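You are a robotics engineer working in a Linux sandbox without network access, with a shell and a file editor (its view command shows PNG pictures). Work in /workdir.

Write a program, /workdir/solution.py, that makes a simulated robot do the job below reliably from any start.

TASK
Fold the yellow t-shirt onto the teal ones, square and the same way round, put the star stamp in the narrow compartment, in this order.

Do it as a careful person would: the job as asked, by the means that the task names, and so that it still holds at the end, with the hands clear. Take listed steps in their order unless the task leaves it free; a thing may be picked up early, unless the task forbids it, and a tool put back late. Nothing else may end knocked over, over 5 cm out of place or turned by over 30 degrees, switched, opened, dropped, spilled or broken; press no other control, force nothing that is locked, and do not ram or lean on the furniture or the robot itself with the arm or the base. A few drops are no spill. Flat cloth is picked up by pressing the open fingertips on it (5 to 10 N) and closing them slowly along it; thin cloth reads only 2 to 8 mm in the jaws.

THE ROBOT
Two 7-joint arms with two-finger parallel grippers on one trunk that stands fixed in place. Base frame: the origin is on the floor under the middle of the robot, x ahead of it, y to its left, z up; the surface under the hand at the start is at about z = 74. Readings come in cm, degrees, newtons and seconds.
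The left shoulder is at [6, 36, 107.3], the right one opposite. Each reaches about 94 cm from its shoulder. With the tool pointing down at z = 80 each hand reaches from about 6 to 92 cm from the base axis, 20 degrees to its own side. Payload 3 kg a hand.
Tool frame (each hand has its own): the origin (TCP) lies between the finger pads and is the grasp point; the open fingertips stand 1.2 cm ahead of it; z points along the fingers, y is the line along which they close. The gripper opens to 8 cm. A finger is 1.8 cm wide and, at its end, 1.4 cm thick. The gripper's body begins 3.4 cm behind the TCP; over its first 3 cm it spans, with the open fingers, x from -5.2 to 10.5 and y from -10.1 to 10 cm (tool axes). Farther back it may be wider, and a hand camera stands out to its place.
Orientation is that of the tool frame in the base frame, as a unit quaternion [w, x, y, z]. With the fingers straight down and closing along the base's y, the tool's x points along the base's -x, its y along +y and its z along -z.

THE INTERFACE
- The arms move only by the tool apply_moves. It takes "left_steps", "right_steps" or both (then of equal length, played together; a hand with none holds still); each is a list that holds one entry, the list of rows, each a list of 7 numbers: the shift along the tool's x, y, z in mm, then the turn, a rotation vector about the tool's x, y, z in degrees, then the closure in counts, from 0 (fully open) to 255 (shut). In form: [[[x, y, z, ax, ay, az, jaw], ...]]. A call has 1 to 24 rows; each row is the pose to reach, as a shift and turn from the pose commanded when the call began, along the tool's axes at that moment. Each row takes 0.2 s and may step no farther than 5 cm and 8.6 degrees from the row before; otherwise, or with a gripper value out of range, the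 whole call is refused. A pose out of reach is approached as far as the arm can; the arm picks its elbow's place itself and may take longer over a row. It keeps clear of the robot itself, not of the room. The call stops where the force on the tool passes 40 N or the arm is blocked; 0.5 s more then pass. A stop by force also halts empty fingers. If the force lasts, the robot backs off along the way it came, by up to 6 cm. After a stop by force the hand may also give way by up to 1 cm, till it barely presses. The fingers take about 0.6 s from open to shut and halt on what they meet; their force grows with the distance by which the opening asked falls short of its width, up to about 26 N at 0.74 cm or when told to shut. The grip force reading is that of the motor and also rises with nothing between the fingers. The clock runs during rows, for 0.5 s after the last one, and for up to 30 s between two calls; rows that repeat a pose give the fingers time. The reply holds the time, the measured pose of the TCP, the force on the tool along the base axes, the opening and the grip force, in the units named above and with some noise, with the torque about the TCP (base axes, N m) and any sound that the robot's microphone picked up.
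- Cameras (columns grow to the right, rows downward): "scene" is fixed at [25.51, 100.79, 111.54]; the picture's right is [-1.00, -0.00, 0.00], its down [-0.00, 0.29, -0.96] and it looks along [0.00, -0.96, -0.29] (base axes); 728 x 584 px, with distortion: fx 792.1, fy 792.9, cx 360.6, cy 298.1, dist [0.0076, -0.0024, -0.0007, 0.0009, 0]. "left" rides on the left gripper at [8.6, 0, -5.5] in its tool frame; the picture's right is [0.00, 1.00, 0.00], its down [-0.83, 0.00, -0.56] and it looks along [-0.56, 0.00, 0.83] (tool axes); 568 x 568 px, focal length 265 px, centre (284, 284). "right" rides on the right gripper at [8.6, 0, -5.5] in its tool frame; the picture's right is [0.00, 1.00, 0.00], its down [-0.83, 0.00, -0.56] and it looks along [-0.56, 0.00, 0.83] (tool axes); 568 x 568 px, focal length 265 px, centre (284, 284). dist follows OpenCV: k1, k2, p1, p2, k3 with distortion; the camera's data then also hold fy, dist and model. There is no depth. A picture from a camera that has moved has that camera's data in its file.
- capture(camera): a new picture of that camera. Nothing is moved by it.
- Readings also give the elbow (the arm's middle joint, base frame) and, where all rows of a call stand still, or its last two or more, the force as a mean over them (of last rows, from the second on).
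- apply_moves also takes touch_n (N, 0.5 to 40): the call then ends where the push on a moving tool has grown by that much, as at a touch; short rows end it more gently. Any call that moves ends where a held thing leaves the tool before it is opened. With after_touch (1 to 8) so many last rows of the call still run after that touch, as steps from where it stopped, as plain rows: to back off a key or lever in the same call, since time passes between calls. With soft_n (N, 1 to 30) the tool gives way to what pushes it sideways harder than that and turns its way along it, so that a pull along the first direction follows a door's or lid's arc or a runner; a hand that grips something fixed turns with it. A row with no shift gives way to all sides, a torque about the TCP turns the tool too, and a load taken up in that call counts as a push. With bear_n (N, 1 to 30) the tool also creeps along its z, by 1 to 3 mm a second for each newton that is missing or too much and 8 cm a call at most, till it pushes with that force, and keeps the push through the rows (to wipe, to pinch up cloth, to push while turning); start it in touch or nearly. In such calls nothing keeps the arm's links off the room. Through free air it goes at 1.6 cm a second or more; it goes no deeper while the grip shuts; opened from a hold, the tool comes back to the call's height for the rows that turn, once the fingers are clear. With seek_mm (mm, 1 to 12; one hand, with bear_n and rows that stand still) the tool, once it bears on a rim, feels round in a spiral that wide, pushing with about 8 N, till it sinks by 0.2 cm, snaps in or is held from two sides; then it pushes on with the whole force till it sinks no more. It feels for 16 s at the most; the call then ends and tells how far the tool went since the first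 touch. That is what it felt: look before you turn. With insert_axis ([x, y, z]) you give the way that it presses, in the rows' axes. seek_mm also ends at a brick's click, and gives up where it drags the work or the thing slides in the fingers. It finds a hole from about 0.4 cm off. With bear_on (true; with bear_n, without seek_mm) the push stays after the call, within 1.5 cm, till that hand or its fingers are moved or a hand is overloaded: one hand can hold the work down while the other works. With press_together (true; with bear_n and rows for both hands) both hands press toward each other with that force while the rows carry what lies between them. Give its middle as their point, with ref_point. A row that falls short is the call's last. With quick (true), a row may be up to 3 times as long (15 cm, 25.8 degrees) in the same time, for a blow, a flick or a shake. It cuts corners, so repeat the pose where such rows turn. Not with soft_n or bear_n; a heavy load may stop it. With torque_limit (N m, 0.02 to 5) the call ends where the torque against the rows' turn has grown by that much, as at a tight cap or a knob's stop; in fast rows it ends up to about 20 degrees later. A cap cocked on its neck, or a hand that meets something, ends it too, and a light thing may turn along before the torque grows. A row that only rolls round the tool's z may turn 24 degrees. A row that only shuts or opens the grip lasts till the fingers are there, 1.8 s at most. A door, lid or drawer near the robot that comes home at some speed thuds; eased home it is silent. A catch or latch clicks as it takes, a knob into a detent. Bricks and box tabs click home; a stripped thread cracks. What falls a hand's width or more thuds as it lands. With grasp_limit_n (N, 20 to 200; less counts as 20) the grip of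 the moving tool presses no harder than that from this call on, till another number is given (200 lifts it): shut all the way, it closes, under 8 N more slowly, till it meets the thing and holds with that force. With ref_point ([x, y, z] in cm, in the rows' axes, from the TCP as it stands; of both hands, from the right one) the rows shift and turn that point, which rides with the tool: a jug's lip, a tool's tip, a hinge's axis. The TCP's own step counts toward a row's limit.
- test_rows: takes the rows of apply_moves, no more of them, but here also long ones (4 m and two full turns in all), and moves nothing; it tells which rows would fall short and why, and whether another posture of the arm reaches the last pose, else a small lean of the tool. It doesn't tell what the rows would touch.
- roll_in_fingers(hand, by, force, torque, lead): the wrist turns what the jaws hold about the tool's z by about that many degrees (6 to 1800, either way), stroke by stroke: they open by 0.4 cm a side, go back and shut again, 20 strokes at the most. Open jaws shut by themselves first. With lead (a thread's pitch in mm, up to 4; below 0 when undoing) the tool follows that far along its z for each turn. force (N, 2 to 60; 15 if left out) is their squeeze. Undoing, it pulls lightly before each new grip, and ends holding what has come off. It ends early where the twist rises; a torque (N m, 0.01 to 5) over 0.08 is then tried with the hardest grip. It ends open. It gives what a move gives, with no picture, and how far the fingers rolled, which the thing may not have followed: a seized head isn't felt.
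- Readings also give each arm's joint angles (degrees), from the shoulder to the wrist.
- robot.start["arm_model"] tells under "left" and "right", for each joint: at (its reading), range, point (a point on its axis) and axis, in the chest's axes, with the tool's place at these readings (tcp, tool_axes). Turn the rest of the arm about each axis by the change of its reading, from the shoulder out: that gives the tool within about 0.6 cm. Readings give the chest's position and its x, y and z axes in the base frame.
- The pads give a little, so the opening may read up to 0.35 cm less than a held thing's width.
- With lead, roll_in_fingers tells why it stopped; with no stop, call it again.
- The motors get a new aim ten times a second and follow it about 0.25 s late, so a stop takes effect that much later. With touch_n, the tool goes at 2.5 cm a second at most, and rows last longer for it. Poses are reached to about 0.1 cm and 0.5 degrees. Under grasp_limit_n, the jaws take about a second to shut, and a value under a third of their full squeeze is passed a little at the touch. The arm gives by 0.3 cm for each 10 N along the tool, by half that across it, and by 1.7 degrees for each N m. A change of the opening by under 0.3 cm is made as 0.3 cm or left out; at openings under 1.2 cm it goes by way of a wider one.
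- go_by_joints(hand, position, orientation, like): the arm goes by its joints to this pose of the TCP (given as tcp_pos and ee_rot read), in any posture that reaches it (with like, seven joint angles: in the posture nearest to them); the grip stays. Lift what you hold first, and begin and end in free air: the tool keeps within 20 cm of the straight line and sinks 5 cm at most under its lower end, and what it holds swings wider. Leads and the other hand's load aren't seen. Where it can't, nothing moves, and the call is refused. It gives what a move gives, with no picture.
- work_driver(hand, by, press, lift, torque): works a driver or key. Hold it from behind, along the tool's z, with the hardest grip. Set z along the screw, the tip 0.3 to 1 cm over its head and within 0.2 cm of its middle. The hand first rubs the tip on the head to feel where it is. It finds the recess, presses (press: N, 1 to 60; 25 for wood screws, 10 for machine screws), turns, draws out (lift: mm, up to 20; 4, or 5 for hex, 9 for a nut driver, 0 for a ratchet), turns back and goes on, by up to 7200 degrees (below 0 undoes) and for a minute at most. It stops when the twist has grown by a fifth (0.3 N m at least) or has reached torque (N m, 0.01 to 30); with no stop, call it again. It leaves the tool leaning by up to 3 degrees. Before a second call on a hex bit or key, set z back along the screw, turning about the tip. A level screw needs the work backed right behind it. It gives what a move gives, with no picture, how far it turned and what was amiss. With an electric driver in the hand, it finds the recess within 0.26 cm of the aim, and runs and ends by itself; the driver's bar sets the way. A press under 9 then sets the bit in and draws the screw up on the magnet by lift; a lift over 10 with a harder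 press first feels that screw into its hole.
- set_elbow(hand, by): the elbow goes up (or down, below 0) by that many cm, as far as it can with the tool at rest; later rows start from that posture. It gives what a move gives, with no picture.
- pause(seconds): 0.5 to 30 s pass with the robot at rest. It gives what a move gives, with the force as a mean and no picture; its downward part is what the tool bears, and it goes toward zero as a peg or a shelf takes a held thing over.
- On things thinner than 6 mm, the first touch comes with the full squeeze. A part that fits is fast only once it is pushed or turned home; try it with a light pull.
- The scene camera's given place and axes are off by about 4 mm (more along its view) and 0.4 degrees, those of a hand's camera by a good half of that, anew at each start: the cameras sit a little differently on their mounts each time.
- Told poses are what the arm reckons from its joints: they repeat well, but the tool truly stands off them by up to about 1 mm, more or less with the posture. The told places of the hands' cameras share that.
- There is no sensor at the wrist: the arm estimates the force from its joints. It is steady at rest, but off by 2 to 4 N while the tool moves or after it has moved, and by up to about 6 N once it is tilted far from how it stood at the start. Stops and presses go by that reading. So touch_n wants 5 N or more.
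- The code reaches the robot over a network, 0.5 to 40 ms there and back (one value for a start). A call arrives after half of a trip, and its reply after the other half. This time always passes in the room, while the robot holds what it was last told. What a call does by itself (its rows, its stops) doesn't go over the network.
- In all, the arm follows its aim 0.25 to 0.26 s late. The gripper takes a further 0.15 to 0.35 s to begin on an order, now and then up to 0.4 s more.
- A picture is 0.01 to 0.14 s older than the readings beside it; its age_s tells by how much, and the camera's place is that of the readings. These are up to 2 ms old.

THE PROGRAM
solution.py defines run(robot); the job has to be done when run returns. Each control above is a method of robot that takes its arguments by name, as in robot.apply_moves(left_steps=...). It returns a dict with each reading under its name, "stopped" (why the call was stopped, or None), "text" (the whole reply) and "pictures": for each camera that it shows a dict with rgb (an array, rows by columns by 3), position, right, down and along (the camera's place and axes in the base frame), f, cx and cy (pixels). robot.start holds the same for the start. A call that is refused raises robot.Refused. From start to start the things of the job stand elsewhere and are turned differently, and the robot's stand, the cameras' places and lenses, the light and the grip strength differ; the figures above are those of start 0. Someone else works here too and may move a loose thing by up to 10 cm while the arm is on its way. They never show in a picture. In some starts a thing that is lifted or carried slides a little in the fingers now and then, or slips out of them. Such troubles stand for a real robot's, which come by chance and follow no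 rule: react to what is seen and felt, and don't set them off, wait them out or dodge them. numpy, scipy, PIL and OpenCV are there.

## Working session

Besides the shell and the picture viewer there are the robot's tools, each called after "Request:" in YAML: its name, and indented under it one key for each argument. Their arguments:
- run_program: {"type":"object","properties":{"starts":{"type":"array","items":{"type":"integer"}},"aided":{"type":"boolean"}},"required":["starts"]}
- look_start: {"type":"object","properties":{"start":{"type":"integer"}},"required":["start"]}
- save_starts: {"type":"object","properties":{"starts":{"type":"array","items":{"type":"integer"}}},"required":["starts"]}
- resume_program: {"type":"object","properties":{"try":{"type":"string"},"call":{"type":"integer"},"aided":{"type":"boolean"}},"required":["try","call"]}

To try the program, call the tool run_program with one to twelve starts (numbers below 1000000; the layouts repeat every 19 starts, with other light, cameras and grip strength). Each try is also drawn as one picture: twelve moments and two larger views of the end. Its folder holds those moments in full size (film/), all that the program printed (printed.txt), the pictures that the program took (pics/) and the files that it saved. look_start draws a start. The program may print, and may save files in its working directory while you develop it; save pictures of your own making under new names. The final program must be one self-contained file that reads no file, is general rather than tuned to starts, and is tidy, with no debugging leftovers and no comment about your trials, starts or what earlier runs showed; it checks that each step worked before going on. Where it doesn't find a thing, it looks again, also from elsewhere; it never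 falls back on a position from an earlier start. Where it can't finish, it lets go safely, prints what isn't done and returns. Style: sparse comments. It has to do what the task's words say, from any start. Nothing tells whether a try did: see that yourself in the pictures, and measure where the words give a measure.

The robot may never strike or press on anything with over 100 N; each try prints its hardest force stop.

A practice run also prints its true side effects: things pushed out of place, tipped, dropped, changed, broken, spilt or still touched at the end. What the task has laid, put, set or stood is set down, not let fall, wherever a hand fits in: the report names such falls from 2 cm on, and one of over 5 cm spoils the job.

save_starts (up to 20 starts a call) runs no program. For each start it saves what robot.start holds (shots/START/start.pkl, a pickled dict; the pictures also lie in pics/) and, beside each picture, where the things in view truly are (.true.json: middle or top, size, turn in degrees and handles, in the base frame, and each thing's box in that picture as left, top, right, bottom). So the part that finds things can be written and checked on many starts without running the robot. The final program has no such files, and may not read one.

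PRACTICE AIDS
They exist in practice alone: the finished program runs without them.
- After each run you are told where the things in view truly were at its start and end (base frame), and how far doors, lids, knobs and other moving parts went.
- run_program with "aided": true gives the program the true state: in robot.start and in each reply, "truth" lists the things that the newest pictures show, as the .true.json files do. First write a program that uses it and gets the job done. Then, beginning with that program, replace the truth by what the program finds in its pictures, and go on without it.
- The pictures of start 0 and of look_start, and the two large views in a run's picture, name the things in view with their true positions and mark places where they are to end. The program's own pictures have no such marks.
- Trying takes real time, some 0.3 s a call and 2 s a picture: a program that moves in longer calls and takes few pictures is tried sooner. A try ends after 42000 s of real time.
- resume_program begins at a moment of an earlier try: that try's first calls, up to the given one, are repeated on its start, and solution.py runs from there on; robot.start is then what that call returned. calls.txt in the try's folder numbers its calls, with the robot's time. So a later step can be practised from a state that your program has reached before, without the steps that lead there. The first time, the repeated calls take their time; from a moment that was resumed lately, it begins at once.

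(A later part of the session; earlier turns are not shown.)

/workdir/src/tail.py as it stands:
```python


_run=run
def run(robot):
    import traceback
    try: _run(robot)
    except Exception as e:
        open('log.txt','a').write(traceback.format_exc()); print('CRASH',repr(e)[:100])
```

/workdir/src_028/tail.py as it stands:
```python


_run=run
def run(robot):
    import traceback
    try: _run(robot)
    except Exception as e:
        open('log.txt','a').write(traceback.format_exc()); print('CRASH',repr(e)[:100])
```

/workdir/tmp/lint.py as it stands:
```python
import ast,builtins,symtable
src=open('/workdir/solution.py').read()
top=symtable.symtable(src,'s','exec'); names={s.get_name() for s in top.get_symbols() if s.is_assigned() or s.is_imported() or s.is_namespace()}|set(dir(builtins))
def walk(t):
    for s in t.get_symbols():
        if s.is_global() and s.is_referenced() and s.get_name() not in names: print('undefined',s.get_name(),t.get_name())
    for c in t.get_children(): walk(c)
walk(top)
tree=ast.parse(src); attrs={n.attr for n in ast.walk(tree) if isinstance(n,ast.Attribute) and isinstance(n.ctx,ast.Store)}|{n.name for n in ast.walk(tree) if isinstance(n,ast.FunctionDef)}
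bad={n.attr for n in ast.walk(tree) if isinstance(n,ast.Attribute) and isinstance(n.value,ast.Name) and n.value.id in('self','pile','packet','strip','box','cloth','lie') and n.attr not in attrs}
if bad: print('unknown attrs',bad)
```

```bash
cd /workdir && wc -l src/*.py && cat tmp/full.py && cat build.sh
```

```text
  211 src/act.py
  210 src/base.py
   63 src/dbg.py
  375 src/fold.py
   40 src/job.py
  315 src/see.py
  120 src/shape.py
  126 src/stamp.py
   80 src/stamp_see.py
    8 src/tail.py
 1548 total
LIMIT=5000
#!/bin/bash
# dev build: ./build.sh main.py
cd /workdir; cat $(for m in base see shape stamp_see act fold stamp job; do [ -f src/$m.py ] && echo src/$m.py; done) src/dbg.py $1 src/tail.py > solution.py; python3 tmp/lint.py
```

```bash
cd /workdir && cat src/fold.py
```

```text
class Spoilt(Trouble):
    """The shirt does not lie as it should and has to be spread out anew."""


def lean_apart(h, box):
    """The lean that keeps the wrists of two hands side by side clear of each other."""
    return -6 * SIDE[h] * box.axes[1]


class Folder(Bench):
    """Spreads the shirt out face down, folds it and lays it on the pile."""

    def __init__(self, robot):
        super().__init__(robot)
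        self.spot = np.array([62.0, -42.0])
        self.missed = []
        self.lie = None

    def open_corner(self, lie, point):
        """The corner of the outline that is this point of the pattern and nothing else."""
        xy = lie.place(point)
        others = lie.place([q for q in KEY_POINTS if np.any(q != point)])
        seen = min(lie.cloth.corners, key=lambda c: np.linalg.norm(c.p - xy))
        alone = np.linalg.norm(others - xy, axis=1).min() > 8 and min(lie.layers(xy[None]))[0] < 2.0
        return seen if alone and np.linalg.norm(seen.p - xy) < 8.0 else None

    def pair_grips(self, lie, point):
        """Pinches for both hands at this point of the pattern and at its twin."""
        pair = [self.open_corner(lie, point * [1, side]) for side in (1, -1)]
        if not all(pair):
            return None
        pair.sort(key=lambda c: -c.p[1])
        line = pair[0].p - pair[1].p
        poses = {h: self.pinch_pose(h, c.p + 1.7 * c.inward, left_of(line), bearing(line) - 90 - 90 * SIDE[h], slack=45)
                 for h, c in zip(HANDS, pair)}
        apart = np.linalg.norm(line) > 1.7 * point[1]
        return poses if all(poses.values()) and apart and abs(wrap(bearing(line) - 90)) < 65 else None

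    def lay_by_pair(self, lie, poses, span, drop):
        line = (poses["left"].p - poses["right"].p)[:2]
        inward = left_of(line) * np.sign(left_of(line) @ (lie.cloth.centre - poses["left"].p[:2]))
        show(self, "pair", lie.cloth, [q.p for q in poses.values()], lie)  #DBG
        self.pinch(poses, lie.cloth, still=inward)
        yaws = {h: poses[h].yaw - (bearing(line) - 90) for h in HANDS}
        up = self.side_by_side(span - 1, max(self.near + 20, 58), drop + 5, yaws)
        self.go(**{h: [self.raised(h, 10), up[h]] for h in HANDS})
        self.lay(span, drop, yaws)

    def lay_by_diagonal(self, cloth, wish):
        """Lift the shirt by a corner, at best the one near `wish`, take the far end too and lay it out."""
        options = []
        for corner in cloth.corners:
            pose = self.pinch_pose("right", corner.p + 1.3 * corner.inward, left_of(corner.inward), slack=45)
            if pose:
                options.append((corner.angle / 4 + np.linalg.norm(corner.p - wish) + 40 * sum(
                    np.linalg.norm(corner.p - spot) < 2 for spot in self.missed), corner.p, pose))
        if not options:
            return self.fetch(cloth)
        _, spot, pose = min(options, key=lambda o: o[0])
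        self.missed.append(spot)
        show(self, "heap", cloth, [pose.p])  #DBG
        self.pinch({"right": pose}, width=3.8, above=3.0)
        span = min(self.take_lowest() + 0.5, 2 * (self.lane - self.wall) - 26)
        yaws = {"left": -90, "right": self.pose("right").yaw}
        up = self.side_by_side(span - 4, max(self.near + 20, 58), 44, yaws)
        self.go(right=[Pose((self.pos("right") + up["right"].p) / 2), up["right"]],
                left=[Pose((self.pos("left") + up["left"].p) / 2, tilt=self.pose("left").tilt / 2), up["left"]])
        self.shake()
        self.lay(span, 32, yaws)
        self.missed = []

    def fetch(self, cloth):
        """Pinch the shirt wherever a hand can and bring it to the free stretch."""
        inner = from_map(np.argwhere(cloth.depth > 1.5)[::40, ::-1])
        for xy in sorted(inner, key=lambda q: np.linalg.norm(q - [self.near + 15, self.lane])):
            for h in HANDS[::-1]:
                pose = self.pinch_pose(h, xy, heading(90), slack=90)
                if pose:
                    self.pinch({h: pose}, width=5.0, above=6.0)
                    self.go(**{h: self.raised(h, 45)})
                    return self.put_down()
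        raise Trouble("the shirt is out of reach")

    def study(self, height=54):
        cloth = self.look(self.spot, height)
        self.spot = cloth.centre
        lie = fit_lie(cloth)
        if lie: log(self, f"fit err={lie.error:.2f} v={lie.values.round(1).tolist()} area={cloth.area:.0f} over={lie.turned_over:.1f}")  #DBG
        return cloth, lie if lie is not None and lie.error < 1.35 else None

    def spread(self):
        """One move toward the shirt lying flat and face down, hem to the robot; True once it does."""
        cloth, lie = self.study()
        self.spot = np.array([max(self.near, 34) + 22, self.lane])
        if lie is None:
            if cloth.area < 600:
                cloth = self.look(cloth.centre, 32, 0.6)
            self.lay_by_diagonal(cloth, cloth.centre + 14 * heading(115))
            return False
        turn = abs(wrap(lie.values[2]))
        if any(stars(cloth.rgb, cloth.mask)) and turn < 90:
            # Lifting it by the sleeve on the left swaps the hands, which turns the shirt over.
            self.lay_by_diagonal(cloth, lie.place(SLEEVE))
            return False
        if lie.is_flat and turn < 15 and lie.origin[0] > self.near + 0.5:
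            self.lie = lie.by_body()
            return True
        for point, drop in ((HEM, NECK[0]), (SLEEVE, SLEEVE[0] + 1)):
            poses = self.pair_grips(lie, point)
            if poses:
                self.lay_by_pair(lie, poses, 2 * point[1] - 2.2, drop)
                return False
        self.lay_by_diagonal(cloth, min(lie.place([SLEEVE, SLEEVE * [1, -1]]), key=lambda p: p[1]))
        return False

    def flat_lie(self):
        """How the spread shirt lies; a look serves only once."""
        lie, self.lie = self.lie, None
        if lie is None:
            lie = self.study()[1]
            if lie is None or not lie.is_flat or abs(wrap(lie.values[2])) > 20:
                raise Spoilt("the shirt does not lie flat")
            lie = lie.by_body()
        return lie

    def sleeve_grip(self, h, lie, side):
        """The tip of the left (1) or the right (-1) sleeve, and the pinch on it."""
        along, out, edge = lie.axes[0], side * lie.axes[1], lie.cloth.edge
        tip = edge[np.argmax(edge @ (out + 0.3 * along))]
        return tip, self.pinch_pose(h, tip - 1.2 * out - 0.4 * along, out, slack=30)

    def smooth(self):
        """Draw sleeves that lie short out to their full length."""
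        lie = self.flat_lie()
        poses, pulls, out = {}, {}, {h: SIDE[h] * lie.axes[1] for h in HANDS}
        for h in HANDS:
            tip, poses[h] = self.sleeve_grip(h, lie, SIDE[h])
            pulls[h] = lie.place(SLEEVE * [1, SIDE[h]]) - tip
        log(self, f"slack {[lie.axes @ pulls[h] for h in HANDS]}", False)  #DBG
        if max(pulls[h] @ out[h] for h in HANDS) < 1.6 or not all(poses.values()):
            self.lie = lie
            return True
        show(self, "smooth", lie.cloth, [q.p for q in poses.values()], lie)  #DBG
        self.pinch(poses, lie.cloth, still={h: -out[h] for h in HANDS})
        self.go(**{h: Pose(self.pos(h) + 0.9 * UP) for h in HANDS})
        self.move(**{h: Pose(self.pos(h) + at(pulls[h] + 0.5 * out[h], 0)) for h in HANDS}, step=0.5, touch_n=7)
        log(self, f"drawn {self.state['left_force']} {self.state['right_force']}")  #DBG
        self.go(**{h: [Pose(gap=1.5), Pose(gap=3), Pose(), Pose(self.pos(h) + 9 * UP)] for h in HANDS})
        return True

    def arc(self, h, start, end, shares, low, lean=0.0):
        """Poses on the arch from start to end that rolls a flap over, as far as the hand can follow it."""
        first, way = self.pose(h), []
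        reach, across = np.linalg.norm(end - start) / 2, unit(end - start)
        for k in shares:
            z = self.table + 2 + k * (low - 2) + 0.75 * reach * math.sin(k * math.pi)
            q = Pose(at(start + across * reach * (1 - math.cos(k * math.pi)), z), first.yaw, (1 - k) * first.tilt - k * lean * across)
            fits = self.clear_of_room(q._replace(tilt=self.lean_to_reach(h, q.p, q.tilt)), self.table + 0.3)
            way.append(q if fits or not way else way[-1])
        return way

    def fold_side(self, lie, side, crease):
        """Fold the left side (1) or the right side (-1) onto the back; `crease` is off the middle at hem and neck."""
        foot, head = lie.origin + np.array([[0, side * crease[0]], [NECK[0], side * crease[1]]]) @ lie.axes
        out = side * left_of(unit(head - foot))
        far = "left" if side > 0 else "right"
        hem = min(lie.cloth.corners, key=lambda c: np.linalg.norm(c.p - lie.place(HEM * [1, side]))).p
        foot = foot - out * max(0.0, 6.0 - (hem - foot) @ out)
        poses = {far: self.sleeve_grip(far, lie, side)[1],
                 OTHER[far]: self.pinch_pose(OTHER[far], hem - 0.6 * out + 1.0 * lie.axes[0], out, slack=30)}
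        show(self, "side", lie.cloth, [q.p for q in poses.values() if q], lie)  #DBG
        if not all(poses.values()):
            raise Spoilt("the side of the shirt is out of reach")
        self.pinch(poses, lie.cloth, still=-out)
        draw = out * (np.clip(min(self.tray_side - 4.5, 8) - hem[1], 0.5, 14) if side > 0 else 0.5)
        self.go(**{h: [Pose(self.pos(h) + 0.7 * UP), Pose(self.pos(h) + at(draw, 3.5 if h == far else 0.8))] for h in HANDS}, step=3.0)
        self.check_holds(HANDS)
        ways, across = {}, side * left_of(unit(head - foot))
        for h in HANDS:
            start = self.pos(h)[:2]
            end = start - across * (2 * (start - foot - draw) @ across - BEND)
            ways[h] = self.arc(h, start, end, np.linspace(0.1, 1, 10), 2.3, 18 if side < 0 and h != far else 0)
        self.go(**ways, hold=1)
        log(self, "over")  #DBG
        self.wipe_off(HANDS, -out)
        self.spot = lie.cloth.centre + draw - 4 * out

    @property
    def creases(self):
        """How far off the middle the sides are folded, at hem and neck; the hem is kept narrower, so that it stays hidden."""
        return self.pile.size[1] / 2 - np.array([0.9, 0.1])

    def fold_left(self):
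        self.fold_side(self.flat_lie(), 1, self.creases - [0.3, 0])
        return True

    def fold_right(self):
        cloth, lie = self.study(50)
        if lie is None:
            raise Spoilt("the left side is not folded well")
        lie = lie.by_body()
        off = np.array([lie.crease_at(0), lie.crease_at(NECK[0])]) - self.creases - BEND / 2
        log(self, f"left crease off {np.round(off, 1)}", False)  #DBG
        if np.any(np.abs(off) > [3.0, 2.4]):
            show(self, "bad", cloth, lie=lie)  #DBG
            raise Spoilt("the left side is not folded well")
        self.fold_side(lie, -1, self.creases - off * [0.8, 0.35])
        return True

    def folded(self, cloth, way, length):
        """The shirt's outline, if it is a rectangle of this length and of the pile's width."""
        self.spot = cloth.centre
        box = Outline(cloth.edge, way)
        show(self, "box", cloth, box=box)  #DBG
        log(self, f"box {box.centre.round(1)} {box.turn:.1f} {box.size.round(1)} ends {box.end(-1):.1f} {box.end(1):.1f} bulge {box.bulge[0]:.1f}/{box.bulge[1]:.1f} dent {box.dent:.1f}")  #DBG
        misfit = [box.length - length - 0.7, box.size[1] - self.pile.size[1] - 1.0]
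        if np.abs(misfit).max() > 2.2 or np.any(box.bulge > [2.2, 1.6]):
            raise Spoilt("the shirt is not folded square")
        return box

    def packet(self, floor=0.0):
        """The folded shirt and its outline, which points to the collar."""
        cloth = self.look(self.spot, 38 + floor, floor + 1.2)
        red, blue = stars(cloth.rgb, cloth.mask)
        if len(red) < 2 or not blue:
            show(self, "bad", cloth)  #DBG
            raise Spoilt("the front of the shirt is not on top")
        star = from_map(blue[0][0])
        box = self.folded(cloth, star - from_map((red[0][0] + red[1][0]) / 2), self.pile.length)
        log(self, f"star {box.local(star).round(1)}", False)  #DBG
        if abs(box.local(star)[1]) > 2.1:
            raise Spoilt("the collar is not in the middle")
        return cloth, box

    def shoulder_grips(self, box, bite, dip, slack=45, aside=6):
        """Pinches at both corners of the collar's end, the outer finger dipping lower; None if they are out of reach."""
        poses = {}
        for h in HANDS:
            across = SIDE[h] * (box.size[1] / 2 - 1.8)
            pose = self.pinch_pose(h, box.place([box.end_at(1, across) - bite, across]), box.axes[0],
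                                   box.turn - 90 * SIDE[h], slack, aside)
            if pose is None:
                return None
            tilt = pose.tilt - dip * heading(pose.yaw + 90 * SIDE[h])
            poses[h] = pose._replace(tilt=tilt) if self.reaches(h, pose.p, tilt) else pose
            log(self, f"{h} {poses[h].p.round(1)} yaw {poses[h].yaw:.0f} tilt {poses[h].tilt.round()}", False)  #DBG
        return poses

    def draw_near(self, cloth, strip):
        """Draw the hem to the right and toward the robot, which swings the collar toward the left hand."""
        pose = self.pinch_pose("left", strip.place([strip.end_at(-1, 0) + 0.9, 0]), strip.axes[0], strip.turn - 90, slack=30)
        if pose is None:
            raise Spoilt("the hem is out of reach")
        self.pinch({"left": pose}, cloth, still=strip.axes[0])
        goal = [max(self.near + 3.5, 35.5), pose.p[1] - 7, self.table + 2]
        self.go(left=[Pose(self.pos("left") + 0.6 * UP), Pose(goal, pose.yaw + 13)], step=2.0)
        self.wipe_off(["left"], -heading(strip.turn + 13))

    def fold_half(self):
        """Take the strip by its shoulders and lay them on its hem, which brings its front up."""
        cloth = self.look(self.spot, 45, 0.5)
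        strip = self.folded(cloth, heading(0), NECK[0])
        along, hem, neck = strip.axes[0], strip.end(-1), strip.end(1)
        poses = self.shoulder_grips(strip, 1.0, 2, 30, 3)
        if poses is None and strip.turn < 17:
            self.draw_near(cloth, strip)
            return False
        poses = poses or self.shoulder_grips(strip, 1.0, 2, 45, 9)
        if poses is None:
            raise Spoilt("the shoulders are out of reach")
        self.pinch(poses, cloth, width=4.0, still=-along)
        held = {h: strip.local(self.pos(h)[:2]) for h in HANDS}
        for shares in (np.linspace(0.1, 0.5, 5), np.linspace(0.6, 1, 5)):
            self.check_holds(HANDS)
            self.go(**{h: [q._replace(tilt=lean_apart(h, strip))
                           for q in self.arc(h, strip.place(own), strip.place([hem - 0.7 + neck - own[0], own[1]]), shares, 3.0)]
                       for h, own in held.items()}, step=3.5)
            log(self, "arc")  #DBG
        self.wipe_off(HANDS, -along)
        self.spot = strip.place([hem + self.pile.length / 2, 0])
        return True

    def turn_round(self):
        """Draw the packet round by its fold till the collar points away from the robot; True once it does."""
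        cloth, packet = self.packet()
        if abs(packet.turn) < 20:
            return True
        out, radius = -packet.axes[0], 16.0
        swing = -((packet.turn + 140) % 360 - 140) + 2
        pose = self.pinch_pose("right", packet.place([packet.end(-1) + 0.9, 0]), heading(packet.turn + 15), -75 - swing, slack=15)
        if pose is None:
            raise Spoilt("the fold is out of reach")
        self.pinch({"right": pose}, cloth, above=2.0, still=-out)
        pivot, z = self.pos("right")[:2] - radius * out, self.pos("right")[2] + 0.7
        short = max(0.0, max(self.near + 23, 56) - pivot[0])
        pivots = np.linspace(pivot + out * short * max(out[0], 0), pivot + [short, 0], 13)
        self.go(right=[Pose(at(middle + radius * heading(bearing(out) + a), z), pose.yaw + a)
                       for middle, a in zip(pivots, np.linspace(0, swing, 13))], step=3.0)
        log(self, "spun")  #DBG
        self.wipe_off(["right"], heading(180))
        self.spot = pivots[-1] - [8, 0]
        return False

    def follow_pile(self):
        """Whether the hands' cameras show the pile where it was; if not, its place is set right."""
        for h in HANDS:
            marks = star_places(self.picture(h), self.pile.top)
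            if marks is not None:
                turn = wrap(bearing(marks[1] - marks[2]) - bearing(self.pile.marks[1] - self.pile.marks[2]))
                shift = marks.mean(0) - self.pile.place(self.pile.marks.mean(0))
                log(self, f"pile seen by {h}: shift {shift.round(2)} turn {turn - self.pile.turn:.1f}", False)  #DBG
                if np.linalg.norm(shift) < 1.5:
                    return True
                turn = turn if abs(wrap(turn - self.pile.turn)) > 6 else self.pile.turn
                self.pile.put(marks.mean(0) - self.pile.marks.mean(0) @ [heading(turn), heading(turn + 90)], turn)
                return False
        log(self, "pile not seen", False)  #DBG
        return True

    def lies_square(self, cloth):
        """Whether the shirt's edges keep to those of the pile, with no teal showing beside it."""
        own, pile = self.pile.local(cloth.edge), self.pile
        off = np.r_[pile.end(-1) - own[:, 0].min(), own[:, 0].max() - pile.end(1), np.abs([own[:, 1].min(), own[:, 1].max()]) - pile.size[1] / 2] - 0.7
        teal = ((chroma(cloth.rgb)[0] < -0.25) & (cloth.known > 0) & (cloth.depth < -2.3) & (cloth.depth > -6)).sum() * CELL ** 2
        log(self, f"on pile: off {off.round(1)} teal {teal:.1f}"); snap(self, "scene")  #DBG
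        return np.abs(off).max() < 2.1 and teal < 5

    def pat(self):
        """Press the fold of the shirt on the pile flat."""
        self.park("right")
        for across in (-5.0, 5.0):
            above = at(self.pile.place([self.pile.end(-1) + 2.6, across]), self.pile.top + 8)
            self.go(left=[self.raised("left", above[2] + 2 - self.table), Pose(above, self.pile.turn, [0, 0], 4)])
            self.move(left=Pose(at(above, self.pile.top + 2)), step=0.4, touch_n=8)
            self.go(left=Pose(above))

    def stack(self):
        """Lift the packet by its shoulders and hem and lay it on the pile, fold first; True once it lies square there."""
        floor = self.level_at(self.spot)
        if not floor:
            self.find_pile()
        cloth, packet = self.packet(floor)
        if floor and self.lies_square(cloth):
            return True
        poses = self.shoulder_grips(packet, 1.2, 7)
        if abs(packet.turn) > 40 or poses is None:
            raise Spoilt("the folded shirt lies out of reach")
        self.pinch(poses, cloth, width=4.2, above=2.3, still=-packet.axes[0])
        held = {h: packet.local(self.pos(h)[:2]) for h in HANDS}
        yaws = {h: self.pose(h).yaw - packet.turn for h in HANDS}
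        grip = np.mean([own[0] for own in held.values()])
        hang = grip - packet.end(-1)

        def carry(box, way, **kw):
            self.go(**{h: [Pose(at(box.place([along, held[h][1]]), z), yaws[h] + box.turn, lean_apart(h, box)) for along, z in way]
                       for h in HANDS}, **kw)
            log(self, "carry")  #DBG
            self.check_holds(HANDS)

        carry(packet, [(grip - back * hang, self.table + floor + 2 + up * hang)
                       for back, up in ((0, 0.1), (0.1, 0.4), (0.4, 0.85), (0.5, 1.15), (0.5, 1.5))], step=3.5, hold=2)
        pile = self.pile
        foot = (pile.end(1) + pile.end(-1) - packet.length) / 2 + 0.5
        for _ in range(3):
            carry(pile, [(foot - 2.5, pile.top + hang + 7)], ease=True, hold=3)
            if self.follow_pile():
                break
        self.spot = pile.centre
        carry(pile, [(foot + ahead * hang, pile.top + 2.8 + up * hang)
                     for ahead, up in ((-0.13, 0.88), (0.15, 0.86), (0.45, 0.66), (0.8, 0.28), (0.92, 0.08), (0.97, 0.02))], step=2.5, hold=1)
        self.wipe_off(HANDS, pile.axes[0])
        self.pat()
        return False
```

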